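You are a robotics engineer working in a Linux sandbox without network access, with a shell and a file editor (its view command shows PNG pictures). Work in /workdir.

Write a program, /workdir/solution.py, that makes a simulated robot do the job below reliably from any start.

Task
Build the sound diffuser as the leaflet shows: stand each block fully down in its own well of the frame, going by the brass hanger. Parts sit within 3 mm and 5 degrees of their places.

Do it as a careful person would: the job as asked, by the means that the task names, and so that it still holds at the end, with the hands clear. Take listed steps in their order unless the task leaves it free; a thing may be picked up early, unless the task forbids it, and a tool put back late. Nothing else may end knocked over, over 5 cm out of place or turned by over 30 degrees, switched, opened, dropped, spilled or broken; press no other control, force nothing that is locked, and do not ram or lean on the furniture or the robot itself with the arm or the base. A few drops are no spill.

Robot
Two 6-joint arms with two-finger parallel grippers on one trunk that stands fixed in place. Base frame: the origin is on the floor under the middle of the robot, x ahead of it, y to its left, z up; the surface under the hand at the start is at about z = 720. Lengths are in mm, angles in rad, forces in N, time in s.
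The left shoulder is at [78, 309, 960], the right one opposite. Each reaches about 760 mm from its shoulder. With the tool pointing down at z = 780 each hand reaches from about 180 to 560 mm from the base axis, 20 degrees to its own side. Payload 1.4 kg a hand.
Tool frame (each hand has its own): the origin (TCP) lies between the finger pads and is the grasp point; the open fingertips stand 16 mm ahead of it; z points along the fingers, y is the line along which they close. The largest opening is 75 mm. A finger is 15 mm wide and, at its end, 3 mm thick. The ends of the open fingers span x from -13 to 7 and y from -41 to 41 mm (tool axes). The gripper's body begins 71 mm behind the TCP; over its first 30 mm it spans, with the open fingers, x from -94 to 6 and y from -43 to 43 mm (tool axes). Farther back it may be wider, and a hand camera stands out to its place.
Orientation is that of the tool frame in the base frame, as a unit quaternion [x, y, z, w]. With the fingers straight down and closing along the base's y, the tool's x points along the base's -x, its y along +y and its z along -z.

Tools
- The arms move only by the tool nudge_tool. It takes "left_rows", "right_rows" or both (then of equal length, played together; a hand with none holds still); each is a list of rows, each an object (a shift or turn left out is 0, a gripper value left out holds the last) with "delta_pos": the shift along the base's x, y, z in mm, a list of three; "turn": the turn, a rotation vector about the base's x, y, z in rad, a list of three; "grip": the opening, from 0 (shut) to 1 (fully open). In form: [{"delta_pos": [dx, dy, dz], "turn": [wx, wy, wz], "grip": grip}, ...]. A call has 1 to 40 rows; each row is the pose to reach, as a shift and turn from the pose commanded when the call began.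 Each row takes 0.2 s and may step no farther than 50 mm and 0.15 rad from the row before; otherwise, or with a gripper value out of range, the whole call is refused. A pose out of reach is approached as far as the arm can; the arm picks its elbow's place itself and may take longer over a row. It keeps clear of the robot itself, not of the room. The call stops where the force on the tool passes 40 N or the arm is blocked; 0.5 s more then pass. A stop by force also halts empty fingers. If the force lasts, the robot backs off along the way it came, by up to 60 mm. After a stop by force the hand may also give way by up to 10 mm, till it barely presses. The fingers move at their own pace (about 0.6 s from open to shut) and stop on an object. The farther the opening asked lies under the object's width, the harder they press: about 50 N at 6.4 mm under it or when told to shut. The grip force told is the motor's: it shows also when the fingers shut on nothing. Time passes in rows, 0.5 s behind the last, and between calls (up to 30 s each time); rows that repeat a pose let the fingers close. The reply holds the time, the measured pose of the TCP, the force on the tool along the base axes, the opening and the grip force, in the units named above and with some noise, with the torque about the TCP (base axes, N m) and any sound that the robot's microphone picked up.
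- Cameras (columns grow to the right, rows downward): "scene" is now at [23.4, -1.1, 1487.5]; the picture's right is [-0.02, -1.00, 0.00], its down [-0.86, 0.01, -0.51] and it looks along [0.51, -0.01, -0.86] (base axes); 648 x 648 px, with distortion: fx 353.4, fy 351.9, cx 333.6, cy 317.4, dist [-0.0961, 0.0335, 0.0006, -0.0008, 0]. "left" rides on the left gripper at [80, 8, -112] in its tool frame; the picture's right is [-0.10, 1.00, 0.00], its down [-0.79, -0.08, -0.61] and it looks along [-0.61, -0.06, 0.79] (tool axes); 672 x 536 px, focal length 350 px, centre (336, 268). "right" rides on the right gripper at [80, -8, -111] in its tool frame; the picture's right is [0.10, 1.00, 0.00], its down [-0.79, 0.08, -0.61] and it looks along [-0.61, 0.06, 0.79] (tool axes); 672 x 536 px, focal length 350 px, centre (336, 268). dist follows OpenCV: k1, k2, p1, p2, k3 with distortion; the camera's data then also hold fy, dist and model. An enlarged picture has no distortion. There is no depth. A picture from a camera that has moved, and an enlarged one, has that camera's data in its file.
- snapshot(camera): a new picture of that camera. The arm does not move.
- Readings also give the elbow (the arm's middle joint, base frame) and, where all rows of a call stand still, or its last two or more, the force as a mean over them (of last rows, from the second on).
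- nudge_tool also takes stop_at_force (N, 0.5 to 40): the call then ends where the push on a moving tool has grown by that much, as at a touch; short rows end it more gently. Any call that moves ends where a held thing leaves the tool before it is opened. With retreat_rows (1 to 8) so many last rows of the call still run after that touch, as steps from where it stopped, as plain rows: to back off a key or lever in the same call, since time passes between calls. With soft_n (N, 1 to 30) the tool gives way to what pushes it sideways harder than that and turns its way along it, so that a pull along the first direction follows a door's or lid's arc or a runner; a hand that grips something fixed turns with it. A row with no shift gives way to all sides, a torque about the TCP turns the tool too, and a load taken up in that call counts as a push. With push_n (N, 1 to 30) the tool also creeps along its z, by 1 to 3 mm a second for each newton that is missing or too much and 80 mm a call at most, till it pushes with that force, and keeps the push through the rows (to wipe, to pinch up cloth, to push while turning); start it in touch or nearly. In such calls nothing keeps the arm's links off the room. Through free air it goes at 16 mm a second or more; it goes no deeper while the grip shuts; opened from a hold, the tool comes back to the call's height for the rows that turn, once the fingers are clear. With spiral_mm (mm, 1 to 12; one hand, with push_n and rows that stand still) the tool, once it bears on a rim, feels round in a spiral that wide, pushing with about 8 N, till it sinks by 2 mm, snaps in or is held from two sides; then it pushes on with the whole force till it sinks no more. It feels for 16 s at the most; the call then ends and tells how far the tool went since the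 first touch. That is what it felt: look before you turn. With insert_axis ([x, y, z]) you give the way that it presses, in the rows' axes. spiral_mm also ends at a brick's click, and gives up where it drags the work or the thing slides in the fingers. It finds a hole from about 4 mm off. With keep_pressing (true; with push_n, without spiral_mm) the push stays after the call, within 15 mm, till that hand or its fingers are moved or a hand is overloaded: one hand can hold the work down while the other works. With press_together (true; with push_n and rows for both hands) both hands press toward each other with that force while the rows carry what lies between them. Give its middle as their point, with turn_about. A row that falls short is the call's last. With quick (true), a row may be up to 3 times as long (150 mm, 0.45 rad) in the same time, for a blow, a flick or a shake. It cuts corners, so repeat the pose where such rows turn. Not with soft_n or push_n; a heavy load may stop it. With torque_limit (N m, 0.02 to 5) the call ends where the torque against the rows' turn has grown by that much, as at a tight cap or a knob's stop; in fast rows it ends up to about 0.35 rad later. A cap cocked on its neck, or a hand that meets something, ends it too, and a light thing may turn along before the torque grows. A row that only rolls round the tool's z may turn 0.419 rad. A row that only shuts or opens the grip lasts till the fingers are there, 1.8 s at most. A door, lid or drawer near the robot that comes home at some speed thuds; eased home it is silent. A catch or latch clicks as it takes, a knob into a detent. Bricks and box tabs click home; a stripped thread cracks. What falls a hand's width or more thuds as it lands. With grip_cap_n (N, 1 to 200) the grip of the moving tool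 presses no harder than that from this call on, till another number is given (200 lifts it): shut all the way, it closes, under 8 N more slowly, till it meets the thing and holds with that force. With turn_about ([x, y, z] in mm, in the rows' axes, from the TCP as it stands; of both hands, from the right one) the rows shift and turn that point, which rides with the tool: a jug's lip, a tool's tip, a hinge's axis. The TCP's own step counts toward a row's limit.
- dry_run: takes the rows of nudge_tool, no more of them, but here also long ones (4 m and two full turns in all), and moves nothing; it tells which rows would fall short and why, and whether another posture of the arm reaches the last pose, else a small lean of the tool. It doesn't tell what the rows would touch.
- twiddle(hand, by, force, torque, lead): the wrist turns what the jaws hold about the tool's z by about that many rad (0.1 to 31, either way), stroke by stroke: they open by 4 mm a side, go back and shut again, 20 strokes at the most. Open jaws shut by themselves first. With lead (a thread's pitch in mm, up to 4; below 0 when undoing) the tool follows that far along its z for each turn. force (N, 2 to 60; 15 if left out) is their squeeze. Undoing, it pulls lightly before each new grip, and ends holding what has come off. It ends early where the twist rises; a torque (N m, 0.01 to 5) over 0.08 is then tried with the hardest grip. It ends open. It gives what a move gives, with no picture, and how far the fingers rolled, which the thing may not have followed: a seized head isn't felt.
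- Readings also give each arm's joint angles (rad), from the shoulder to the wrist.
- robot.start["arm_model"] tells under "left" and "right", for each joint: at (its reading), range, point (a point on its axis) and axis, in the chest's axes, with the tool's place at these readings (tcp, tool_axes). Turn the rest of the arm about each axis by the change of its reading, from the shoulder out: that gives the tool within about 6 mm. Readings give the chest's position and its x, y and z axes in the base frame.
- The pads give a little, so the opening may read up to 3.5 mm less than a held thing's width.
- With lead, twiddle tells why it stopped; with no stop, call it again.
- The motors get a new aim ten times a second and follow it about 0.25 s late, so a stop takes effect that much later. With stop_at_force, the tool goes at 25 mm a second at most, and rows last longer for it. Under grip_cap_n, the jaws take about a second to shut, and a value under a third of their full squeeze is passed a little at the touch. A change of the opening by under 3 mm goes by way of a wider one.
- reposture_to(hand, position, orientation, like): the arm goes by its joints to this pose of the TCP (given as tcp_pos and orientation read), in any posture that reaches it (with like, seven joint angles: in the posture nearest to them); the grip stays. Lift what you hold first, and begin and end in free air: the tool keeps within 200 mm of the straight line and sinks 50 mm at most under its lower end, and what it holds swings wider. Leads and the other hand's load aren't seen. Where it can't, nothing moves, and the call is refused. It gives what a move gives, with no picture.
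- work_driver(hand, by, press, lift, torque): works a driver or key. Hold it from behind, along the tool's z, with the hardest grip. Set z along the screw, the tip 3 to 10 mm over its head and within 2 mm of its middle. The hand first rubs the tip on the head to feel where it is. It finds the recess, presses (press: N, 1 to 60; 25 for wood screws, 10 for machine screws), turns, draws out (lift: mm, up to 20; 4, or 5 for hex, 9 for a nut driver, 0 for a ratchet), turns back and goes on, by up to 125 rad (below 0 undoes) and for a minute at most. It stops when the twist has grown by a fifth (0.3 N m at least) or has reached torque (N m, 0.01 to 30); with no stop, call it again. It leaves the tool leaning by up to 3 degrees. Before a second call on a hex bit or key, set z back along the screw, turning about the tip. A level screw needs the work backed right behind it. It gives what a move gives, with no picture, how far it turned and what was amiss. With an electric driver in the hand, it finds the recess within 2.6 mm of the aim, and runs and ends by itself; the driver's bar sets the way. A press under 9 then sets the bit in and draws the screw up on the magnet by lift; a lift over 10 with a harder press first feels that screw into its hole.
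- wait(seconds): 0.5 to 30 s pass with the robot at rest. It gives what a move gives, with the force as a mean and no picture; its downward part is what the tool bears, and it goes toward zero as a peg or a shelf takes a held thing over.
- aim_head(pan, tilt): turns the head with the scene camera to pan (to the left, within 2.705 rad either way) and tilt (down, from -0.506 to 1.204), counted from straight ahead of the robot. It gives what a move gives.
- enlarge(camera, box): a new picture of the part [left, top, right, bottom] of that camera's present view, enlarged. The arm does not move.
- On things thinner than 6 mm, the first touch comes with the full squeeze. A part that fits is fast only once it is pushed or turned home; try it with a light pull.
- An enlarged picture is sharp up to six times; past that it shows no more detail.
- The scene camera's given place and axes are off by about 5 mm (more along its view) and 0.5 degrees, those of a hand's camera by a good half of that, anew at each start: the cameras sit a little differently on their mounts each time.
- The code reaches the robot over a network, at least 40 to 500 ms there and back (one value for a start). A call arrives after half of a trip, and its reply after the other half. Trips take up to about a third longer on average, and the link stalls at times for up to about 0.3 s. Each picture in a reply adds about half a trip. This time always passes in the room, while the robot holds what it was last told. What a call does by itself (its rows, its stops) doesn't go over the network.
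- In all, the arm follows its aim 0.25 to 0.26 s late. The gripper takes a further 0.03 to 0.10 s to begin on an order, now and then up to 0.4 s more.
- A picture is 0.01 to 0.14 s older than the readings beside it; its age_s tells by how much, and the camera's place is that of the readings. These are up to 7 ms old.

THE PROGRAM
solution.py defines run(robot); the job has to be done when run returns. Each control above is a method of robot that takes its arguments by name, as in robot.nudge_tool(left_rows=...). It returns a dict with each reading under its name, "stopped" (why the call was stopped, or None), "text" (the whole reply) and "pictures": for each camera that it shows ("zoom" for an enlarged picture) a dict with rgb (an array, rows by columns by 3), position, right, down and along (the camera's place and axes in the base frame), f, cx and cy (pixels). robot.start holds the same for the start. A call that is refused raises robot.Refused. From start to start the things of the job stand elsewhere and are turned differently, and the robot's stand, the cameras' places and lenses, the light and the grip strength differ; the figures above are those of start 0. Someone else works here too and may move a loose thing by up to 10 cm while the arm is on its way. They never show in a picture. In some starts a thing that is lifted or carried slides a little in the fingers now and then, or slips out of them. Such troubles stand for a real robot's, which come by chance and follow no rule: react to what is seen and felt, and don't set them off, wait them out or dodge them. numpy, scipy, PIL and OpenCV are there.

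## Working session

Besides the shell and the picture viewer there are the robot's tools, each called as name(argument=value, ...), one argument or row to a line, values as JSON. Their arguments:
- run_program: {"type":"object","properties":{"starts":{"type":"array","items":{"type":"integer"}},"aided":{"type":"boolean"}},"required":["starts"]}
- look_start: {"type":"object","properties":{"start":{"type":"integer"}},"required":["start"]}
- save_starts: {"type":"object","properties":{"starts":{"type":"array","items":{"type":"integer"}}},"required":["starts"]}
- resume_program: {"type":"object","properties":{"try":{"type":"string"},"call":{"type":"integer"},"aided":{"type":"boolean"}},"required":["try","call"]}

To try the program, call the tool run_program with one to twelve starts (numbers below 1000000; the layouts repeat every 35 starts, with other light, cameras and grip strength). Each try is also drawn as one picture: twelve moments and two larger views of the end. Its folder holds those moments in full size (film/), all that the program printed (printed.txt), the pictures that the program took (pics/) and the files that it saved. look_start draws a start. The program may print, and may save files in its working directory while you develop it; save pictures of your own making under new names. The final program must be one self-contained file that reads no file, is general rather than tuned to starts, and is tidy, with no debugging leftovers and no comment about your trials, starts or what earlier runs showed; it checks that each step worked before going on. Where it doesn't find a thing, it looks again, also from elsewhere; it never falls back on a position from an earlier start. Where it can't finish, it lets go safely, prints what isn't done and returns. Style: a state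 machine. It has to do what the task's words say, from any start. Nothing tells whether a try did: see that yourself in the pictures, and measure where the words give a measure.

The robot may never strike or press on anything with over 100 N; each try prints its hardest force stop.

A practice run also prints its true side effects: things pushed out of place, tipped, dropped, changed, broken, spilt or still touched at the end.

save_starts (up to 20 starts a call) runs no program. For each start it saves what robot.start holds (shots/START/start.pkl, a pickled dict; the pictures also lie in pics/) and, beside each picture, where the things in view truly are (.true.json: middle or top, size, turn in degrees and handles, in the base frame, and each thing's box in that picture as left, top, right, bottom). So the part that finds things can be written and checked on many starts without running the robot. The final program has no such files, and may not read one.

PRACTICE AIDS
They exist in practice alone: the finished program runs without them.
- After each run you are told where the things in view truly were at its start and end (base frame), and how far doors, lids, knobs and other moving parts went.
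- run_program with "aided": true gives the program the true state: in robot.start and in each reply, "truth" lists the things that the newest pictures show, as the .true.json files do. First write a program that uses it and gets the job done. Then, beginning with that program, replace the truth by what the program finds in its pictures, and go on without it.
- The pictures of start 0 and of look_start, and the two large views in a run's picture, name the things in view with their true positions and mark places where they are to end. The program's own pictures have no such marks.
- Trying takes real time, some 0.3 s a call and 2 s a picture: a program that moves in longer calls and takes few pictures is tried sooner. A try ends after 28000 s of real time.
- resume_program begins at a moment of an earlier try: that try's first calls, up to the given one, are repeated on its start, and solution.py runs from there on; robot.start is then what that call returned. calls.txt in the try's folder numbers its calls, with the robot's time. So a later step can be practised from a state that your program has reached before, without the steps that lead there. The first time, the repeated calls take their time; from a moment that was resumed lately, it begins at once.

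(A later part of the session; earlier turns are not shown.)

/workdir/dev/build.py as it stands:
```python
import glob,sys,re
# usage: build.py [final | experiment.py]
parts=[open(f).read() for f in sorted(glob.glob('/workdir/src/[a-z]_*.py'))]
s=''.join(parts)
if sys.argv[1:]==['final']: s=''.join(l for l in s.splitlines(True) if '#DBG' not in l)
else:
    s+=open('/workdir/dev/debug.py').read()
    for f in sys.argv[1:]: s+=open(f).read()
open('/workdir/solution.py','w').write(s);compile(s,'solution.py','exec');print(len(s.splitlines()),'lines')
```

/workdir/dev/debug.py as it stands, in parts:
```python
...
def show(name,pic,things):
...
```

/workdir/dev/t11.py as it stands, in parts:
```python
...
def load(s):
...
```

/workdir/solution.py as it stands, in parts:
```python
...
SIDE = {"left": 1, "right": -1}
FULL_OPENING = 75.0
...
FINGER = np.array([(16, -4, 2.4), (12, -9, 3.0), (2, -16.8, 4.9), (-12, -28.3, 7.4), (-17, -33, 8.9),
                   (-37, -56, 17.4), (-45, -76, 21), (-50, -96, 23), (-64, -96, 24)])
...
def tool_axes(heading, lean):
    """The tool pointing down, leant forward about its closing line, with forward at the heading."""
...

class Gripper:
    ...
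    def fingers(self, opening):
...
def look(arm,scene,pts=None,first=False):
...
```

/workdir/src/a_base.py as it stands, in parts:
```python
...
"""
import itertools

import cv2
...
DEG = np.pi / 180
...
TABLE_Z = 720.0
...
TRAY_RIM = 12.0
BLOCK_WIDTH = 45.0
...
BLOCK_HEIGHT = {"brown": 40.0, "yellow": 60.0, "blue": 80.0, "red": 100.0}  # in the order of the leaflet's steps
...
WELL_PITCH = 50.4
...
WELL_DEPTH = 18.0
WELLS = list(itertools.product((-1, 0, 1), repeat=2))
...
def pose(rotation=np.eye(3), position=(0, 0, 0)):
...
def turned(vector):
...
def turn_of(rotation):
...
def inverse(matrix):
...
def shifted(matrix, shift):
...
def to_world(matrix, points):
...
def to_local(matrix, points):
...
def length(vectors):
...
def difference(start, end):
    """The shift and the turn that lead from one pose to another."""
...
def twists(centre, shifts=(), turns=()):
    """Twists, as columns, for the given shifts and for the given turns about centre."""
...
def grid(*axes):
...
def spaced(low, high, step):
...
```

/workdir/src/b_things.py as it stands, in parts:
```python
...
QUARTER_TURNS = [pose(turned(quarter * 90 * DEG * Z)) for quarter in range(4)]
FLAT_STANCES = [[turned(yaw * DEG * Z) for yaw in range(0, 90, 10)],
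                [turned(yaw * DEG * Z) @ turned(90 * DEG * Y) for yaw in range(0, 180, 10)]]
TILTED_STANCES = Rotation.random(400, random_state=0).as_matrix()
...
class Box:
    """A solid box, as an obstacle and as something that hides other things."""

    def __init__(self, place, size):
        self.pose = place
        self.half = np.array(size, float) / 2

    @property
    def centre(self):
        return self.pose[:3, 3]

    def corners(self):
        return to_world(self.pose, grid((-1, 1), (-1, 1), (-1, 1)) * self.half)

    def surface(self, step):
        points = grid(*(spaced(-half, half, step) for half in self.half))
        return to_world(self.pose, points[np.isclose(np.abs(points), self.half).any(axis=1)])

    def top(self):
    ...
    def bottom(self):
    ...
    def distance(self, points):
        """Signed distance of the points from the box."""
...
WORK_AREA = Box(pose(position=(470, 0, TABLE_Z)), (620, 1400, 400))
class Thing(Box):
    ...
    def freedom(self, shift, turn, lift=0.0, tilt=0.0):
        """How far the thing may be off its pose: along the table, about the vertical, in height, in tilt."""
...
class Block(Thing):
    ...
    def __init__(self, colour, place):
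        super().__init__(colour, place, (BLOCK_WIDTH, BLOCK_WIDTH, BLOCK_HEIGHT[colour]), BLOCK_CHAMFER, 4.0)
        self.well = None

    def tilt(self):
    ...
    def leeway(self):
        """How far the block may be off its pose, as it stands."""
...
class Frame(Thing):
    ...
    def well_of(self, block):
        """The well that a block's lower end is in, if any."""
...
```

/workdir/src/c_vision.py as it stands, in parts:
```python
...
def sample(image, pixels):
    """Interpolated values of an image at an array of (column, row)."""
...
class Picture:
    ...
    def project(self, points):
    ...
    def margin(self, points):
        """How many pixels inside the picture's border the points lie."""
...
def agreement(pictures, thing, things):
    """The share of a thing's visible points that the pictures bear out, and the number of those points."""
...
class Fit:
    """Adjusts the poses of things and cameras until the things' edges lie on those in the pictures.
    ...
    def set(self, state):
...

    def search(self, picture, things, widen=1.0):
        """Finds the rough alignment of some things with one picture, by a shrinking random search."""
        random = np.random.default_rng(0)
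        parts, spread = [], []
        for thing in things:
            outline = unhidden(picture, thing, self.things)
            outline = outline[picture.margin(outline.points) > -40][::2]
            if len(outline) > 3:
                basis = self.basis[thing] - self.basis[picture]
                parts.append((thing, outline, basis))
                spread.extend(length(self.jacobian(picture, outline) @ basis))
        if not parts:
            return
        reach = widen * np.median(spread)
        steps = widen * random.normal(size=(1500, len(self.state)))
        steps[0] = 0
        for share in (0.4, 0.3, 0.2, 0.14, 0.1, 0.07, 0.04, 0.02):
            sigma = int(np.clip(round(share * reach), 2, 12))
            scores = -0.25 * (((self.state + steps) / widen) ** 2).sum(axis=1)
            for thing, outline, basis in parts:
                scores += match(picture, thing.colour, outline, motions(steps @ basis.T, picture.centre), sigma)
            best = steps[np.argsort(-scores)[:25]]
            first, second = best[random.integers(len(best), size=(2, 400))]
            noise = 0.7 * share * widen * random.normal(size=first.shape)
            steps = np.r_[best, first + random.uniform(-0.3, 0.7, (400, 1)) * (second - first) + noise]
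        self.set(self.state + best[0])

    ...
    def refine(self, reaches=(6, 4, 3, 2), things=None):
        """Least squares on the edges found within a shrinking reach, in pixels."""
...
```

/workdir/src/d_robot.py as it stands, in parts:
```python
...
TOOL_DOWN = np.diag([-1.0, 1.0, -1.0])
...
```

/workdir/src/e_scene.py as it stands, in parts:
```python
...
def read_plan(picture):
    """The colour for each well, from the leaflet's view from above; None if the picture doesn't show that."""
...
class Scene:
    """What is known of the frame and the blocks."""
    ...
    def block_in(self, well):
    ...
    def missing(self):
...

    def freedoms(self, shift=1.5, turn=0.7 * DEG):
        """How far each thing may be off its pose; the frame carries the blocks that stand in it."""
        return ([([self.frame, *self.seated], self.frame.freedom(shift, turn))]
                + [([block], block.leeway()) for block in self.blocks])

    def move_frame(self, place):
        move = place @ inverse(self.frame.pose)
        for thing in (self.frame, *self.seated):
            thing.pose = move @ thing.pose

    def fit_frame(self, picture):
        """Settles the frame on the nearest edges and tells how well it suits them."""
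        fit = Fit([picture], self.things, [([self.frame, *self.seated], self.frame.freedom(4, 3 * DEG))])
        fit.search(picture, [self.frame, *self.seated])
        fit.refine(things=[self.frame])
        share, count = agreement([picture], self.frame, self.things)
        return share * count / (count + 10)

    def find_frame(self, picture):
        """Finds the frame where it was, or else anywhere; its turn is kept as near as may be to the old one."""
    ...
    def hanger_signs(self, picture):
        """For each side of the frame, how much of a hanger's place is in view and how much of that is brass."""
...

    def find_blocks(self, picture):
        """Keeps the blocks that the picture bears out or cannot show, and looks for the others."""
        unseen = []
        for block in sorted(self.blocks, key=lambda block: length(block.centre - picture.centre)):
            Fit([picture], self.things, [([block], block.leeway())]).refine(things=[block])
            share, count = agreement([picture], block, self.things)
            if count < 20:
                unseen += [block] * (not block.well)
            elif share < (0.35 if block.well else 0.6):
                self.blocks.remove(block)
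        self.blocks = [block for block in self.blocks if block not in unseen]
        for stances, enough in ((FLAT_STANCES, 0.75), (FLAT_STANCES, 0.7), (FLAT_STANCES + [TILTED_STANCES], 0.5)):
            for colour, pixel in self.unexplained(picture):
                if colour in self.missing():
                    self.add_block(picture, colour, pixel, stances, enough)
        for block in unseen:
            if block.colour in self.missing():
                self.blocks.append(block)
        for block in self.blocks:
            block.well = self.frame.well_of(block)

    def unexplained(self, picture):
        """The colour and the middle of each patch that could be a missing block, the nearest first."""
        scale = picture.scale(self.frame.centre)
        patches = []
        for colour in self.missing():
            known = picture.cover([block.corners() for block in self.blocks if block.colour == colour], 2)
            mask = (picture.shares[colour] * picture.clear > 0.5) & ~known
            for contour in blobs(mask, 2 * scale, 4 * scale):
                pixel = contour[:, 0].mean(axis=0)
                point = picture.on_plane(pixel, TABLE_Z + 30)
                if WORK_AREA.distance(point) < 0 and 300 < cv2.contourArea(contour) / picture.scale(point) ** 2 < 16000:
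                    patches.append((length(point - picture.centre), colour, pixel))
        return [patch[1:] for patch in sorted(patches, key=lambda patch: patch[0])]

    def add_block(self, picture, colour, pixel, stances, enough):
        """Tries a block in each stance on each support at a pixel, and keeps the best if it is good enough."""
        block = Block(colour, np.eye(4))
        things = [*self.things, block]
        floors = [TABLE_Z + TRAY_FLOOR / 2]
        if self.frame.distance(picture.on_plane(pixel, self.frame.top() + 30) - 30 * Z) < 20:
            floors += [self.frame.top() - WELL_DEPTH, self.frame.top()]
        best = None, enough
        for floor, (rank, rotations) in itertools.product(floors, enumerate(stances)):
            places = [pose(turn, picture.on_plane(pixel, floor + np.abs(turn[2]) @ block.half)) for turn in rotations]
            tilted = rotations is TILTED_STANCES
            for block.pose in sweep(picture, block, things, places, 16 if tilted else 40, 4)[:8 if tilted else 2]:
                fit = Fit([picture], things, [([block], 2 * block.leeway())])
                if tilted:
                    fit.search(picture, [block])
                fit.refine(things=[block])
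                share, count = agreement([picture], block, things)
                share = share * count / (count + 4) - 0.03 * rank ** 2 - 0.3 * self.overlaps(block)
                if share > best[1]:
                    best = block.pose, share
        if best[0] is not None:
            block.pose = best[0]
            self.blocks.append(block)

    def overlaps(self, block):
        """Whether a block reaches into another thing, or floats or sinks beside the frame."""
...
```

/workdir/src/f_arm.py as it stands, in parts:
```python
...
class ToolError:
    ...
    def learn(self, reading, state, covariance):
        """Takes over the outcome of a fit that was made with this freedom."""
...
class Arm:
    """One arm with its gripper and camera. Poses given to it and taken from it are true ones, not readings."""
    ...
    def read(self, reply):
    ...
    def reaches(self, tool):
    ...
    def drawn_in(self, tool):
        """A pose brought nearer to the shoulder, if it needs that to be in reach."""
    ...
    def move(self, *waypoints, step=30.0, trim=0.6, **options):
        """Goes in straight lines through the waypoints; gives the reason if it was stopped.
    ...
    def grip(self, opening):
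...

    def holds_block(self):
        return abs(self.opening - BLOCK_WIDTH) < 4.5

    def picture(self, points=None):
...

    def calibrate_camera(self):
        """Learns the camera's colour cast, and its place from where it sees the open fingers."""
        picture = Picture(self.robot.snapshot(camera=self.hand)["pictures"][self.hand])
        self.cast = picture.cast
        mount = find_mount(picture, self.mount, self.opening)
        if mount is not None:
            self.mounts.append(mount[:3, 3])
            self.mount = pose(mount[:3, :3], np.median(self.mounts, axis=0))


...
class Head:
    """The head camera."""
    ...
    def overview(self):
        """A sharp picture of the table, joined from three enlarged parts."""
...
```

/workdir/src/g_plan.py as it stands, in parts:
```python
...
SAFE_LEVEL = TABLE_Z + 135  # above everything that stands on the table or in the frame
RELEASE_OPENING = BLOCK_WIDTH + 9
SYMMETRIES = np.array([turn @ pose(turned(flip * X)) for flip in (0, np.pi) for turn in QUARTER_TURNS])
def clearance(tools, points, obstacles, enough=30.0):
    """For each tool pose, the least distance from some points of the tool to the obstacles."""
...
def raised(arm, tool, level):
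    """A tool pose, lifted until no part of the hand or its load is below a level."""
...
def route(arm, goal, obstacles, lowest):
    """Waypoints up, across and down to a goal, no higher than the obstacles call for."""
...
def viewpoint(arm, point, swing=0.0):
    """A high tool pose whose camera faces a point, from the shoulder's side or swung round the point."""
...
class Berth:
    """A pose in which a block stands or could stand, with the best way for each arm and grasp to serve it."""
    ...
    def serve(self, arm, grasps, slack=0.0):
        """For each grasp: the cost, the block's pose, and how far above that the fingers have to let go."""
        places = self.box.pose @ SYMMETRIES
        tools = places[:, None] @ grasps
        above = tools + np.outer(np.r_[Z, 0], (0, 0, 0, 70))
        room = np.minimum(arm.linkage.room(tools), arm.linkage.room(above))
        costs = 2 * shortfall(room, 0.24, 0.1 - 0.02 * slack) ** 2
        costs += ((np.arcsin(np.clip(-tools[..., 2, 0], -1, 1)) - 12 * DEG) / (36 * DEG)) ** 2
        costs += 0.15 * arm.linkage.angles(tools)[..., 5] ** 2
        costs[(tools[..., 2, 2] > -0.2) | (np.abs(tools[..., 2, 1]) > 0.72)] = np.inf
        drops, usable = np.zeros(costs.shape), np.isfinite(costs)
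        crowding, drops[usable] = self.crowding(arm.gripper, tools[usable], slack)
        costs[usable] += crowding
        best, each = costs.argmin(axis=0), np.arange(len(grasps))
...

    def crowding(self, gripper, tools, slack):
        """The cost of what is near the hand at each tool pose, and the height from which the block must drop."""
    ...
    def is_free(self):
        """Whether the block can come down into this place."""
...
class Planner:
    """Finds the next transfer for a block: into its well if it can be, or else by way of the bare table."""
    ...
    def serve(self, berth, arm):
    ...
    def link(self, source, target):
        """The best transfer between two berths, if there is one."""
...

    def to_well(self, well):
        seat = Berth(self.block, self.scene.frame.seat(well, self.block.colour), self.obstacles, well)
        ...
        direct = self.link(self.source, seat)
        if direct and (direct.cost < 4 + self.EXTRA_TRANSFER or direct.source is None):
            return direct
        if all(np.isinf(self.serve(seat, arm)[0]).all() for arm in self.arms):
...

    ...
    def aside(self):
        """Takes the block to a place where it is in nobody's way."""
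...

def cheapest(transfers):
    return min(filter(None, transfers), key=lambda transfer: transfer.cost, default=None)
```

```bash
cd /workdir && python3 - <<'E'
p='src/a_base.py';s=open(p).read()
s=s.replace('import itertools\n','import enum\nimport itertools\n')
open(p,'w').write(s)
p='src/b_things.py';s=open(p).read()
s=s.replace('        self.well = None\n','        self.well, self.held = None, False\n')
open(p,'w').write(s)

p='src/e_scene.py';s=open(p).read()
s=s.replace('''    @property
    def loose(self):
        return [block for block in self.blocks if not block.well]
''','''    @property
    def loose(self):
        return [block for block in self.blocks if not block.well and not block.held]
''')
a=s.index('    def freedoms');b=s.index('    def move_frame')
s=s[:a]+'''    def freedom_of(self, thing, scale=1.0):
        """How far a thing may be off its pose; the frame carries the blocks that stand in it."""
        if thing is self.frame:
            return [thing, *self.seated], scale * thing.freedom(1.2, 0.7 * DEG)
        return [thing], scale * thing.leeway()

    def height_in_well(self, block):
        """How far a block is from being fully down."""
        return block.foot()[2] - self.frame.top() + WELL_DEPTH

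'''+s[b:]
s=s.replace("[([self.frame, *self.seated], self.frame.freedom(4, 3 * DEG))]","[self.freedom_of(self.frame, 4)]")
a=s.index('    def find_blocks');b=s.index('    def unexplained')
s=s[:a]+'''    def find_blocks(self, picture):
        """Keeps the blocks that the picture bears out or cannot show, and looks for the others."""
        unseen = []
        for block in sorted(self.seated + self.loose, key=lambda block: length(block.centre - picture.centre)):
            fit = Fit([picture], self.things, [self.freedom_of(block)])
            fit.refine(things=[block])
            share, count = agreement([picture], block, self.things)
            if count < 25:
                fit.reset()
                unseen += [block] * (not block.well)
            elif share < (0.3 if block.well else 0.6):
                note("gone", block.colour, block.well, share, count) #DBG
                self.blocks.remove(block)
        self.blocks = [block for block in self.blocks if block not in unseen]
        self.add_blocks(picture)
        for block in unseen:
            if block.colour in self.missing():
                self.blocks.append(block)

    def add_blocks(self, picture):
        for stances, enough in ((FLAT_STANCES, 0.75), (FLAT_STANCES, 0.7), (FLAT_STANCES + [TILTED_STANCES], 0.5)):
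            for colour, pixel in self.unexplained(picture):
                if colour in self.missing():
                    self.add_block(picture, colour, pixel, stances, enough)

'''+s[b:]
s=s.replace('''        scale = picture.scale(self.frame.centre)
        patches''','''        scale = picture.focal / length(self.frame.centre - picture.centre)
        patches''')
s=s.replace('''            block.pose = best[0]
            self.blocks.append(block)''','''            block.pose = best[0]
            block.well = self.frame.well_of(block)
            note("found", colour, block.centre, block.tilt() / DEG, block.well, best[1]) #DBG
            self.blocks.append(block)''')
s+='''

def bare_spots(picture):
    """Points in front of the robot around which the picture shows nothing but table."""
    light = picture.rgb[..., 1]
    grey = picture.shares["grey"] * picture.clear > 0.5
    spots = grid(spaced(280, 520, 10), spaced(-500, 500, 10), [TABLE_Z])
    pixels = picture.project(spots)
    bare = grey & (light > 0.5 * np.percentile(sample(light, pixels), 60))
    room = cv2.distanceTransform(cv2.medianBlur(bare.astype(np.uint8), 5), cv2.DIST_L2, 5)
    return spots[sample(room, pixels) > 42 * picture.scale(spots)]
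'''
open(p,'w').write(s)

p='src/c_vision.py';s=open(p).read()
s=s.replace('''    def search(self, picture, things''','''    def reset(self):
        self.set(np.zeros_like(self.state))

    def search(self, picture, things''')
open(p,'w').write(s)

p='src/f_arm.py';s=open(p).read()
s=s.replace('''    def holds_block(self):
        return abs(self.opening - BLOCK_WIDTH) < 4.5
''','''    def feels_block(self):
        return abs(self.opening - BLOCK_WIDTH) < 4.5

    def take(self, block):
        self.load, self.grasp = block, inverse(block.pose) @ self.pose
        block.held, block.well = True, None

    def let_go(self, opening):
        if self.load:
            self.load.held = False
        self.load = None
        self.grip(opening)
''')
s=s.replace('''    def calibrate_camera(self):''','''    def look(self, scene, subject, points=None):
        """Corrects the tool's pose, its load's and the things' by a new picture, above all the subject's.

        Gives the picture and, for each thing in it, how well it is borne out.
        """
        picture, things = self.picture(points), scene.things
        standing = [thing for thing in things if thing is not self.load]
        if self.load:
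            self.find_load(picture, things)
        tool = [picture] + [self.load] * bool(self.load), self.error.freedom(self.reading)
        rough = Fit([picture], things, [tool, scene.freedom_of(subject)])
        rough.search(picture, standing, 1.6)
        found = rough.state
        rough.reset()
        others = [scene.freedom_of(thing) for thing in standing if thing is not subject]
        fit = Fit([picture], things, [tool, scene.freedom_of(subject), *others])
        fit.set(np.r_[found, fit.state[len(found):]])
        fit.refine((9, 6, 4, 3, 2), standing)
        checks = {thing: agreement([picture], thing, things) for thing in things}
        if sum(checks[thing][1] for thing in standing if checks[thing][0] > 0.55) >= 25:
            self.error.learn(self.reading, fit.state[:6], fit.covariance[:6, :6])
        else:
            fit.reset()
        note_look(self, scene, subject, picture, fit, checks) #DBG
        return picture, {thing: share for thing, (share, count) in checks.items() if count >= 15}

    def find_load(self, picture, things):
        """Finds how the held block sits between the fingers, also when it has slid."""
        axes = self.pose[:3, :3].T
        slide = twists(self.pose[:3, 3], axes * [[2], [0.7], [2]], axes * [[0.7], [2.5], [0.7]] * DEG)
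        start, best = self.load.pose, (self.load.pose, 0.3)
        for scale in (1, (4, 1, 4, 1, 5, 1)):
            self.load.pose = start
            fit = Fit([picture], things, [([self.load], slide * scale)])
            fit.search(picture, [self.load])
            fit.refine((9, 6, 4, 3), [self.load])
            share = agreement([picture], self.load, things)[0]
            if share > best[1] + 0.05:
                best = self.load.pose, share
            if share > 0.8:
                break
        self.load.pose = best[0]
        self.take(self.load)

    def calibrate_camera(self):''')
s+='''
    def calibrate(self, picture, scene):
        """Corrects the camera's height and tilt by the known sizes of the things."""
        camera = twists(picture.centre, [10 * Z], (0.5 * DEG * X, 0.5 * DEG * Y))
        things = [([thing], thing.freedom(15, 2 * DEG, 3 * (thing is not scene.frame))) for thing in scene.things]
        given = picture.pose
        Fit([picture], scene.things, [([picture], camera), *things]).refine((3, 2, 2))
        self.correction = self.correction @ inverse(given) @ picture.pose
        note("head", d6(given, picture.pose)) #DBG
'''
open(p,'w').write(s)
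E
cat > src/z_job.py <<'E'


# ---------------------------------------------------------------- the job

PARKED = {"left": pose(TOOL_DOWN, (300, 500, 960)), "right": pose(TOOL_DOWN, (270, -560, 960))}
GUARD_FORCE = 16.0
MOST_SURVEYS = 60

State = enum.Enum("State", "CLEAR SURVEY SEARCH CHOOSE CALIBRATE APPROACH GRASP CARRY INSERT SET_DOWN RELEASE "
                           "RECOVER PRESS GIVE_UP DONE")


class Job:
    """The state machine. Each state is the method of its name, and gives the next state."""

    def __init__(self, robot):
        self.robot = robot
        self.arms = [Arm(robot, hand) for hand in SIDE]
        self.head = Head(robot)
        self.scene = Scene()
        self.plan = None  # the colour for each well
        self.hanger_found = False
        self.bare_spots = None
        self.transfer = None
        self.surveys = 0
        self.searched_for = None
        self.presses = dict.fromkeys(WELLS, 0)

    def run(self):
        state = State.CLEAR
        while state is not State.DONE:
            note_state(self, state) #DBG
            try:
                state = getattr(self, state.name.lower())()
            except self.robot.Refused as refusal:
                print(f"The robot refused a call: {refusal}")
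                self.surveys += 5
                if state is State.GIVE_UP:
                    return
                state = State.CLEAR if self.surveys < MOST_SURVEYS else State.GIVE_UP

    # -------- what there is to do

    @property
    def arm(self):
        return self.transfer.arm

    @property
    def block(self):
        return self.transfer.block

    def holder(self):
        return next((arm for arm in self.arms if arm.load), None)

    def planner(self, block):
        return Planner(self.arms, self.scene, block, self.bare_spots)

    def open_wells(self):
        """The wells that lack their block, in the leaflet's order and, within a step, from the back."""
        right = [block.well for block in self.scene.seated if block.colour == self.plan[block.well]]
        return sorted(set(WELLS) - set(right),
                      key=lambda well: (BLOCK_HEIGHT[self.plan[well]], -self.scene.frame.mouth(well)[0, 3]))

    def proud_blocks(self):
        return [block for block in self.scene.seated if self.scene.height_in_well(block) > 2.0]

    def unknown(self):
        """The names of the things that have not been found."""
        if not self.scene.frame:
            return ["frame"]
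        return (["leaflet's plan"] * (not self.plan) + ["hanger"] * (not self.hanger_found)
                + [f"{colour} block" for colour in self.scene.missing()])

    def read_directions(self, picture):
        """Takes from a picture what is still unknown of the leaflet's plan and of the hanger's side."""
        self.plan = self.plan or read_plan(picture)
        if not self.hanger_found:
            brass = self.scene.hanger_signs(picture)[:, 1]
            note("hanger", brass) #DBG
            if brass.max() > 0.3 + np.sort(brass)[-2]:
                self.hanger_found = True
                self.scene.frame.pose = self.scene.frame.pose @ QUARTER_TURNS[brass.argmax()]
                for block in self.scene.seated:
                    block.well = self.scene.frame.well_of(block)

    def travel(self, arm, goal):
        """Takes a hand to a pose by a way that passes over everything."""
        return arm.move(*route(arm, goal, [], SAFE_LEVEL), step=40)

    # -------- states

    def clear(self):
        """Takes the hands up and out of the head camera's view."""
        for arm in self.arms:
            for _ in range(3):
                if length(difference(arm.pose, PARKED[arm.hand])[0]) > 30:
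                    self.travel(arm, PARKED[arm.hand])
            if arm.load and not arm.feels_block():
                arm.let_go(FULL_OPENING)
        return State.SURVEY

    def survey(self):
        """Finds everything afresh with the head camera."""
        self.surveys += 1
        if self.surveys > MOST_SURVEYS:
            return State.GIVE_UP
        picture, scene = self.head.overview(), self.scene
        before = scene.frame and scene.frame.pose
        scene.find_frame(picture)
        if scene.frame:
            scene.find_blocks(picture)
            if before is None:
                self.head.calibrate(picture, scene)
            elif length(difference(before, scene.frame.pose)[1]) > 20 * DEG:
                self.hanger_found = False
            self.read_directions(picture)
        self.bare_spots = bare_spots(picture)
        note_survey(self, picture) #DBG
        if not self.unknown():
            self.searched_for = None
        return State.SEARCH if self.unknown() not in ([], self.searched_for) else State.CHOOSE

    def search(self):
        """Looks with the hand cameras, from several sides, for what the head camera doesn't show."""
        left, right = self.arms
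        middle = self.scene.frame.centre if self.scene.frame else WORK_AREA.centre
        views = [(right, middle + 70 * X, 45), (right, middle, 0), (right, (520, -350, TABLE_Z), 0),
                 (right, (300, -450, TABLE_Z), 0), (left, middle + 70 * X, -35), (left, (560, 150, TABLE_Z), -30),
                 (left, (330, 400, TABLE_Z), 0), (left, (300, 0, TABLE_Z), 0)]
        for arm, point, swing in views:
            tool = viewpoint(arm, np.array(point), swing * DEG)
            if tool is None or arm.load or not self.unknown():
                continue
            if arm is left:
                self.travel(right, PARKED["right"])
            self.learn_arm(arm)
            self.travel(arm, tool)
            if self.scene.frame or self.scene.find_frame(arm.picture()):
                picture, _ = arm.look(self.scene, self.scene.frame)
                self.scene.add_blocks(picture)
                self.read_directions(picture)
        self.searched_for = self.unknown()
        return State.CLEAR

    def choose(self):
        """Decides on the next transfer."""
        if not (self.plan and self.hanger_found):
            return State.GIVE_UP
        if self.holder():
            return State.CARRY
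        if any(self.presses[block.well] < 3 for block in self.proud_blocks()):
            return State.PRESS
        wells = self.open_wells()
        if not wells:
            return State.GIVE_UP if self.proud_blocks() else State.DONE
        colour = self.plan[wells[0]]
        free = [block for block in self.scene.blocks if not block.well or block.well in wells]
        due = [self.planner(block) for block in free if block.colour == colour]
        options = itertools.chain(
            (cheapest(planner.to_well(well) for planner in due)
             for well in wells if self.plan[well] == colour and not self.scene.block_in(well)),
            (self.planner(block).aside() for block in self.in_the_way(free, colour)))
        self.transfer = next(filter(None, options), None)
        if not self.transfer:
            return State.GIVE_UP
        note("plan", desc(self.transfer)) #DBG
        self.block.pose = self.transfer.source
        return State.APPROACH if self.arm.cast is not None else State.CALIBRATE

    def in_the_way(self, blocks, colour):
        """The blocks that lie on or near the frame, or near a block of some colour, the nearest first."""
        wanted = [self.scene.frame] + [block for block in blocks if block.colour == colour]
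        gaps = {block: min(thing.distance(block.foot()) for thing in wanted if thing is not block) for block in blocks}
        return sorted((block for block in blocks if gaps[block] < 110), key=gaps.get)

    def calibrate(self):
        """Before an arm's first transfer: learns how it is off its readings, then plans again with that."""
        self.learn_arm(self.arm)
        return State.CHOOSE

    def learn_arm(self, arm):
        if arm.cast is not None:
            return
        arm.grip(FULL_OPENING)
        things = sorted(self.scene.things, key=lambda thing: length(thing.centre - arm.linkage.base))
        points = [np.mean([thing.centre for thing in things[:3]], axis=0), self.scene.frame.centre] if things else []
        for point, swing in zip([*points, WORK_AREA.centre], (0, -15, 25)):
            tool = viewpoint(arm, point, swing * DEG * arm.linkage.side)
            if tool is not None:
                self.travel(arm, tool)
                arm.calibrate_camera()
                if self.scene.frame:
                    arm.look(self.scene, self.scene.frame)
        self.travel(arm, PARKED[arm.hand])

    def is_unchanged(self, shares):
        """Whether a look shows the block to be taken, and its neighbours, where the transfer expects them."""
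        shift, turn = difference(self.transfer.source, self.block.pose)
        near = [share for thing, share in shares.items() if thing.distance(self.block.centre) < 180]
        return shares.get(self.block, 0) > 0.45 and min(near) > 0.15 and length(shift) < 15 and length(turn) < 12 * DEG

    def approach(self):
        """Brings the open fingers just over the block, looking on the way whether it is still there."""
        arm, block, grasp = self.arm, self.block, self.transfer.grasp
        obstacles = [thing for thing in self.scene.things if thing is not block]
        tool = block.pose @ grasp
        over = raised(arm, tool, SAFE_LEVEL - 10)
        back = tool[:3, 2] * (1, 1, 0) * (over - tool)[2, 3] * 0.7
        arm.grip(FULL_OPENING)
        if self.travel(arm, arm.drawn_in(shifted(over, -back))) or not self.is_unchanged(arm.look(self.scene, block)[1]):
            return State.CLEAR
        gap = clearance((block.pose @ grasp)[None], arm.gripper.fingers(BLOCK_WIDTH), obstacles)[0]
        spare = np.clip(gap / 2, 3.5, 12)
        waypoints = route(arm, raised(arm, block.pose @ grasp, block.top() + 10), obstacles, block.top() + 30)
        for _ in range(4):
            if arm.move(*waypoints, step=15, trim=0.8, opening=BLOCK_WIDTH + 2 * spare):
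                break
            if not self.is_unchanged(arm.look(self.scene, block)[1]):
                break
            shift, turn = difference(arm.pose, block.pose @ grasp)
            if abs(shift @ arm.pose[:3, 1]) < 0.4 * spare and length(shift[:2]) < 6 and length(turn) < 3 * DEG:
                return State.GRASP
            hover = raised(arm, block.pose @ grasp, block.top() + 10)
            waypoints = [shifted(hover, 10 * Z), hover]
        return State.CLEAR

    def grasp(self):
        """Lowers the fingers around the block, shuts them and lifts it a little."""
        arm, block = self.arm, self.block
        tool = block.pose @ self.transfer.grasp
        for _ in range(2):
            if length(difference(arm.pose, tool)[0]) > 1.8:
                arm.move(tool, step=8, trim=0.7, stop_at_force=GUARD_FORCE)
        note("at grasp", d6(tool, arm.pose)) #DBG
        if length(difference(arm.pose, tool)[0]) > 7:
            return State.CLEAR
        opening = arm.opening
        arm.grip(0)
        if not arm.feels_block():
            arm.let_go(opening)
            return State.CLEAR
        block.pose = squeezed(block.pose, arm.pose)
        arm.take(block)
        arm.move(shifted(arm.pose, 20 * Z), step=10, trim=0)
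        if not arm.feels_block():
            return State.RECOVER
        arm.look(self.scene, self.scene.frame, around(block, 25))
        return State.CARRY

    def carry(self):
        """Carries the block over its well or, if it cannot go there as it is held, over the bare table."""
        arm, block, well = self.arm, self.block, self.transfer.well
        planner = self.planner(block)
        onward = planner.to_well(well) if well else planner.to_place(self.transfer.target)
        onward = onward or planner.aside()
        if not onward:
            return State.GIVE_UP
        self.transfer = onward
        note("carry", desc(self.transfer)) #DBG
        floor = self.scene.frame.top() if onward.well else TABLE_Z + TRAY_RIM
        stopped = arm.move(*route(arm, onward.target @ arm.grasp, planner.obstacles, floor + 20)[:2], step=25)
        if not arm.feels_block():
            return State.RECOVER
        shares = arm.look(self.scene, self.scene.frame)[1]
        near = [share for thing, share in shares.items() if thing.distance(onward.target[:3, 3]) < 120]
        if stopped or min(near, default=1) < 0.15 or (onward.well and shares.get(self.scene.frame, 1) < 0.6):
            return State.CLEAR
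        return State.INSERT if onward.well else State.SET_DOWN

    def over_well(self, height):
        """The tool's pose for the held block's foot at a height over its well's mouth."""
        seats = self.scene.frame.seat(self.transfer.well, self.block.colour) @ SYMMETRIES
        seat = max(seats, key=lambda seat: np.trace(seat[:3, :3].T @ self.transfer.target[:3, :3]))
        return shifted(seat, (WELL_DEPTH + height) * Z) @ self.arm.grasp

    def foot_over_well(self):
        """Looks where the held block's foot is, in the axes of its well's mouth; None if that isn't clear."""
        mouth = self.scene.frame.mouth(self.transfer.well)
        points = np.r_[around(self.block, 5), to_world(mouth, grid((-55, 55), (-55, 55), [0]))]
        shares = self.arm.look(self.scene, self.scene.frame, points)[1]
        marks = [shares[thing] for thing in (self.scene.frame, *self.scene.seated) if thing in shares]
        if shares.get(self.block, 1) < 0.35 or max(marks, default=0) < 0.55:
            return None
        return to_local(self.scene.frame.mouth(self.transfer.well), self.block.foot())

    def insert(self):
        """Lines the block up with its well by sight, and lowers it until it is well inside."""
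        arm, frame = self.arm, self.scene.frame
        mouth = frame.mouth(self.transfer.well)[:3, 3]
        gate = max(thing.top() for thing in (frame, *self.scene.seated) if thing.distance(mouth) < 50) - frame.top()
        heights = [gate + 12]
        for attempt in range(14):
            # Coming down the same way each time makes the joints lag the same way, so that can be trimmed out.
            arm.move(*map(self.over_well, heights), step=8, trim=0.85 * (heights[-1] > 0), stop_at_force=GUARD_FORCE)
            if not arm.feels_block():
                return State.RECOVER
            foot = self.foot_over_well()
            if foot is None:
                return State.CLEAR
            if foot[2] < -4.5:
                seat = Berth(self.block, self.transfer.target, self.planner(self.block).obstacles, self.transfer.well)
                drop = seat.crowding(arm.gripper, self.over_well(-WELL_DEPTH)[None], 0)[1][0]
                arm.move(self.over_well(drop - WELL_DEPTH), step=4, trim=0, stop_at_force=GUARD_FORCE)
                return State.RELEASE
            off, askew = np.abs(foot[:2]).max(), length(difference(arm.pose, self.over_well(0))[1])
            if foot[2] > max(gate, 7):
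                heights = [3] if off < 4 + 3 * (gate == 0) and askew < 4 * DEG else [gate + 22, gate + 12]
            elif heights[-1] > 0 and off < 1.3 + 0.1 * attempt and askew < 2 * DEG:
                heights = [-8]
            else:
                heights = [13, 3]
        self.transfer.well, self.transfer.target = None, None
        return State.CARRY

    def set_down(self):
        """Lowers the block until it touches the table."""
        arm, target = self.arm, self.transfer.target
        arm.move(shifted(target, 14 * Z) @ arm.grasp, step=15, trim=0.8)
        for _ in range(2):
            if arm.feels_block() and self.block.bottom() > TABLE_Z + 4:
                arm.move(shifted(target, -4 * Z) @ arm.grasp, step=3, trim=0, stop_at_force=10)
        return State.RELEASE if arm.feels_block() else State.RECOVER

    def release(self):
        """Lets go, draws the fingers off and looks how the block stands."""
        arm, block = self.arm, self.block
        note("release", self.scene.height_in_well(block), arm.force) #DBG
        arm.let_go(RELEASE_OPENING if self.transfer.well else FULL_OPENING)
        arm.move(raised(arm, arm.pose, block.top() + 8), step=10, trim=0)
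        if self.transfer.well:
            block.pose, block.well = self.scene.frame.seat(self.transfer.well, block.colour), self.transfer.well
            arm.look(self.scene, block)
        return State.CLEAR

    def recover(self):
        """The block has left the fingers: rises, and has it looked for."""
        self.scene.blocks.remove(self.block)
        self.arm.let_go(RELEASE_OPENING)
        return State.CLEAR

    def press(self):
        """Pushes a block that stands proud of its seat down with the shut fingers."""
        block = min(self.proud_blocks(), key=lambda block: self.presses[block.well])
        self.presses[block.well] += 1
        arm, tool = self.planner(block).press()
        if arm:
            self.learn_arm(arm)
            arm.grip(8)
            self.travel(arm, shifted(tool, 20 * Z))
            relative = inverse(block.pose) @ tool
            if arm.look(self.scene, block)[1].get(block, 0) > 0.45:
                depth = self.scene.height_in_well(block) + 6
                arm.move(shifted(block.pose @ relative, -depth * Z), step=4, trim=0, stop_at_force=20)
                arm.move(shifted(arm.pose, 20 * Z), step=10, trim=0)
        return State.CLEAR

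    def give_up(self):
        """Puts down what is held, takes the hands away and tells what isn't done."""
        arm = self.holder()
        if arm:
            arm.move(shifted(arm.pose, (TABLE_Z - arm.load.bottom()) * Z), step=5, trim=0, stop_at_force=12)
            arm.let_go(RELEASE_OPENING)
        if self.unknown():
            print("Not found:", ", ".join(self.unknown()))
        if self.plan and self.hanger_found:
            undone = [self.plan[well] for well in self.open_wells()] + [block.colour for block in self.proud_blocks()]
            print("Not done: these blocks are not fully down in their wells:", ", ".join(undone))
        else:
            print("Not done: the blocks could not be given their wells.")
        self.clear()
        return State.DONE


def around(box, margin):
    """The corners of a box that is larger by a margin."""
    return Box(box.pose, 2 * (box.half + margin)).corners()


def squeezed(place, tool):
    """A block's pose once the shutting fingers have centred it and turned its faces to their pads."""
    closing = tool[:3, 1]
    face = max([*place[:3, :2].T, *-place[:3, :2].T], key=lambda normal: normal @ closing)
    centre = place[:3, 3] - closing * (closing @ (place - tool)[:3, 3])
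    return pose(turned(np.cross(face, closing)) @ place[:3, :3], centre)


def run(robot):
    Job(robot).run()
E
python3 - <<'E'
p='/workdir/src/g_plan.py';s=open(p).read()
s=s.replace('''    def to_well(self, well):''','''    def to_place(self, place):
        berth = None if place is None else Berth(self.block, place, self.obstacles)
        return self.link(self.source, berth) if berth and berth.is_free() else None

    def to_well(self, well):''')
s=s.replace('''        if direct and (direct.cost < 4 + self.EXTRA_TRANSFER or direct.source is None):
            return direct''','''        if self.block.held or direct and direct.cost < 2 + self.EXTRA_TRANSFER:
            return direct''')
s=s.replace('''

def cheapest(''','''
    def press(self):
        """The arm and the tool pose with which the fingertips best touch the middle of the block's top."""
        tips = pose(position=(-2, 0, -FINGER[0, 0]))
        touches = np.array([pose(tool_axes(0, lean * DEG), self.block.half[2] * Z) @ tips for lean in range(0, 65, 5)])
        berth = Berth(self.block, self.block.pose, self.obstacles, self.block.well)
        best = np.inf, None, None
        for arm in self.arms:
            costs, places, drops = berth.serve(arm, touches)
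            for cost, tool in zip(costs[drops == 0], (places @ touches)[drops == 0]):
                if cost < best[0] and arm.reaches(tool):
                    best = cost, arm, tool
        return best[1:]


def cheapest(''')
s=s.replace('''        costs += ((np.arcsin(np.clip(-tools[..., 2, 0], -1, 1)) - 12 * DEG) / (36 * DEG)) ** 2
''','''        leans = np.arcsin(np.clip(-tools[..., 2, 0], -1, 1)) / DEG
        costs += ((leans - 12) / 36) ** 2 + bool(self.well) * (np.maximum(leans - 42, 0) / 10) ** 2
''')
open(p,'w').write(s)
E
cat >> dev/debug.py <<'E'
_LOG=open('log.txt','w');_T=[0.]
def note(*a):
    f=lambda x:'%.2f'%x if isinstance(x,(float,np.floating)) else str(x.round(1)) if isinstance(x,np.ndarray) else str(x)
    print('%5.0f'%_T[0],*map(f,a),file=_LOG,flush=True)
def desc(t):
    g=t.grasp;return '%s %s->%s (l%d d%.1f x%.1f dr%d c%.1f)'%(t.arm.hand,t.block.colour,t.well or t.target[:3,3].round(),round(np.arcsin(-g[2,0])/DEG),t.block.half[2]-g[2,3],g[0,3],t.drop,t.cost)
def note_state(job,state): note('==',state.name)
def note_move(arm,reply,commands):
    _T[0]=reply['time_s']
    if reply['stopped']: note('STOP',arm.hand,len(commands),reply['stopped'][:110],arm.force,arm.opening)
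    x=[l for l in reply['text'].splitlines() if not l.startswith(('left','right','chest','head','time_s','stopped'))]
    if x: note('TEXT',str(x)[:200])
def note_look(arm,scene,subject,picture,fit,checks):
    name=show('look',picture,scene.things)[:4];ex=[]
    if arm.load:
        b=arm.load;foot=to_local(scene.frame.pose,b.foot());w=np.round(foot[:2]/WELL_PITCH)
        ex=['G',arm.grasp[:3,3],np.arcsin(-arm.grasp[2,0])/DEG]
        if np.abs(w).max()<2: ex+=['foot',(b.foot()-scene.frame.mouth(w)[:3,3]),'rot',min((turn_of(b.pose[:3,:3]@(scene.frame.pose@q)[:3,:3].T)/DEG for q in SYMMETRIES),key=length)]
    elif getattr(subject,'well',0): ex=['h',scene.height_in_well(subject)]
    note(name,'f%d'%picture.focal,'s%.1f'%length(fit.state[:6]),' '.join('%s%s%d'%('*'*(t is subject or t is arm.load),t.colour[:2],100*a) for t,(a,n) in checks.items() if n>=15),*ex)
def note_survey(job,picture):
    sc=job.scene
    note(show('survey',picture,sc.things)[:4],job.unknown(),sc.frame and sc.frame.centre,len(job.bare_spots),' '.join('%s%d'%(t.colour[:2],100*agreement([picture],t,sc.things)[0])+('(%.1f)'%sc.height_in_well(t) if getattr(t,'well',0) else '') for t in sc.things))
E
cat >> dev/util.py <<'E'
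def note(*a): pass
note_move=note_look=note
def d6(a,b):
    s,t=difference(a,b);return np.r_[s,t/DEG].round(1)
E
python3 dev/build.py && python3 -m pyflakes solution.py 2>&1 | head; python3 dev/t8.py 0 | cut -c1-200
```

```text
1910 lines
python3.13: No module named pyflakes
0 True 0.5 3.1 2.2 [] rybnbyyrn rybnbyyrn [[1.0, 0.58, 0.0, 1.0], [0.76, 0.0, 0.0, 0.0]]
    [('wo', 4, 0.99, 720, 0), ('ye', 3, 0.97, 716, 0), ('br', 7, 1.0, 719, 0), ('ye', 7, 0.97, 716, 0), ('ye', 6, 1.0, 720, 0), ('br', 4, 0.93, 721, 0), ('bl', 7, 0.96, 717, 0), ('re', 6, 0.98, 718, 0
```

run_program(
  starts=[0,1],
)

```text
start 0: the program ran to its end; ended at 449 s after 315 calls; force stops 0; side effects: none; picture: runs/010_start0/film.png
truly, at the start (base frame, mm): diffuser frame middle [498.0, -127.0, 738.0], turned -89.0 degrees; red diffuser block middle [588.0, 78.0, 775.0], turned 44.0 degrees; yellow diffuser block middle [446.0, 238.0, 750.0], turned -30.0 degrees; blue diffuser block middle [537.0, 235.0, 760.0], turned 94.0 degrees; brown diffuser block middle [452.0, 114.0, 745.0], turned 167.0 degrees; blue diffuser block middle [527.0, -349.0, 765.0], turned -88.0 degrees; yellow diffuser block middle [342.0, -272.0, 750.0], turned -10.0 degrees; yellow diffuser block middle [516.0, 58.0, 755.0], turned -90.0 degrees; red diffuser block middle [501.0, -277.0, 775.0], turned 100.0 degrees; brown diffuser block middle [451.0, -352.0, 745.0], turned -88.0 degrees; orange t-shirt middle [648.0, 372.0, 755.0], its own corners (two of the hem, then the upper outer ends) [[653.0, 452.0, 722.0], [671.0, 377.0, 721.0], [550.0, 355.0, 721.0], [721.0, 432.0, 723.0]], the middle of its top edge [596.0, 280.0, 722.0], 17% lying open; square block tray middle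 [488.0, -312.0, 726.0], turned -88.0 degrees
truly, at the end (base frame, mm): diffuser frame middle [498.0, -127.0, 738.0], turned -89.0 degrees; red diffuser block middle [461.0, -129.0, 788.0], turned 91.0 degrees; yellow diffuser block middle [461.0, -78.0, 768.0], turned 1.0 degrees; blue diffuser block middle [512.0, -127.0, 778.0], turned 1.0 degrees; brown diffuser block middle [510.0, -77.0, 758.0], turned -179.0 degrees; blue diffuser block middle [563.0, -176.0, 778.0], turned 1.0 degrees; yellow diffuser block middle [562.0, -126.0, 768.0], turned 1.0 degrees; yellow diffuser block middle [509.0, -178.0, 777.0], turned -89.0 degrees; red diffuser block middle [562.0, -76.0, 788.0], turned 91.0 degrees; brown diffuser block middle [462.0, -179.0, 758.0], turned -89.0 degrees; square block tray middle [488.0, -312.0, 726.0], turned -88.0 degrees; orange t-shirt middle [648.0, 372.0, 755.0], its own corners (two of the hem, then the upper outer ends) [[653.0, 452.0, 722.0], [671.0, 377.0, 721.0], [550.0, 355.0, 721.0], [721.0, 432.0, 723.0]], the middle of its top edge [596.0, 280.0, 722.0], 17% lying open

start 1: the program ran to its end; ended at 640 s after 399 calls; force stops 0; side effects: none; picture: runs/010_start1/film.png
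truly, at the start (base frame, mm): diffuser frame middle [521.0, -101.0, 738.0], turned -77.0 degrees; red diffuser block middle [625.0, 222.0, 770.0], turned 126.0 degrees; yellow diffuser block middle [355.0, 140.0, 750.0], turned -34.0 degrees; blue diffuser block middle [441.0, 237.0, 760.0], turned 131.0 degrees; brown diffuser block middle [428.0, 93.0, 745.0], turned -3.0 degrees; blue diffuser block middle [546.0, -344.0, 765.0], turned -82.0 degrees; yellow diffuser block middle [348.0, -227.0, 750.0], turned 24.0 degrees; yellow diffuser block middle [516.0, 58.0, 755.0], turned -90.0 degrees; red diffuser block middle [489.0, -276.0, 775.0], turned 12.0 degrees; brown diffuser block middle [343.0, -390.0, 740.0], turned 81.0 degrees; square block tray middle [504.0, -312.0, 726.0], turned -82.0 degrees; orange t-shirt middle [648.0, 372.0, 755.0], its own corners (two of the hem, then the upper outer ends) [[653.0, 452.0, 722.0], [671.0, 377.0, 721.0], [550.0, 355.0, 721.0], [721.0, 432.0, 723.0]], the middle of its top edge [596.0, 280.0, 722.0], 17% lying open; long block tray middle [516.0, 96.0, 726.0], turned -90.0 degrees
truly, at the end (base frame, mm): diffuser frame middle [521.0, -101.0, 738.0], turned -77.0 degrees; red diffuser block middle [485.0, -109.0, 788.0], turned 13.0 degrees; yellow diffuser block middle [583.0, -87.0, 768.0], turned -78.0 degrees; blue diffuser block middle [535.0, -97.0, 778.0], turned 103.0 degrees; brown diffuser block middle [496.0, -158.0, 758.0], turned -77.0 degrees; blue diffuser block middle [594.0, -135.0, 778.0], turned 13.0 degrees; yellow diffuser block middle [545.0, -146.0, 768.0], turned 12.0 degrees; yellow diffuser block middle [474.0, -59.0, 768.0], turned -77.0 degrees; red diffuser block middle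 [624.0, -27.0, 768.0], turned -167.0 degrees; brown diffuser block middle [523.0, -48.0, 758.0], turned 103.0 degrees; square block tray middle [504.0, -312.0, 726.0], turned -82.0 degrees; orange t-shirt middle [648.0, 372.0, 755.0], its own corners (two of the hem, then the upper outer ends) [[653.0, 452.0, 722.0], [671.0, 377.0, 721.0], [550.0, 355.0, 721.0], [721.0, 432.0, 723.0]], the middle of its top edge [596.0, 280.0, 722.0], 17% lying open
Not done: these blocks are not fully down in their wells: red
```

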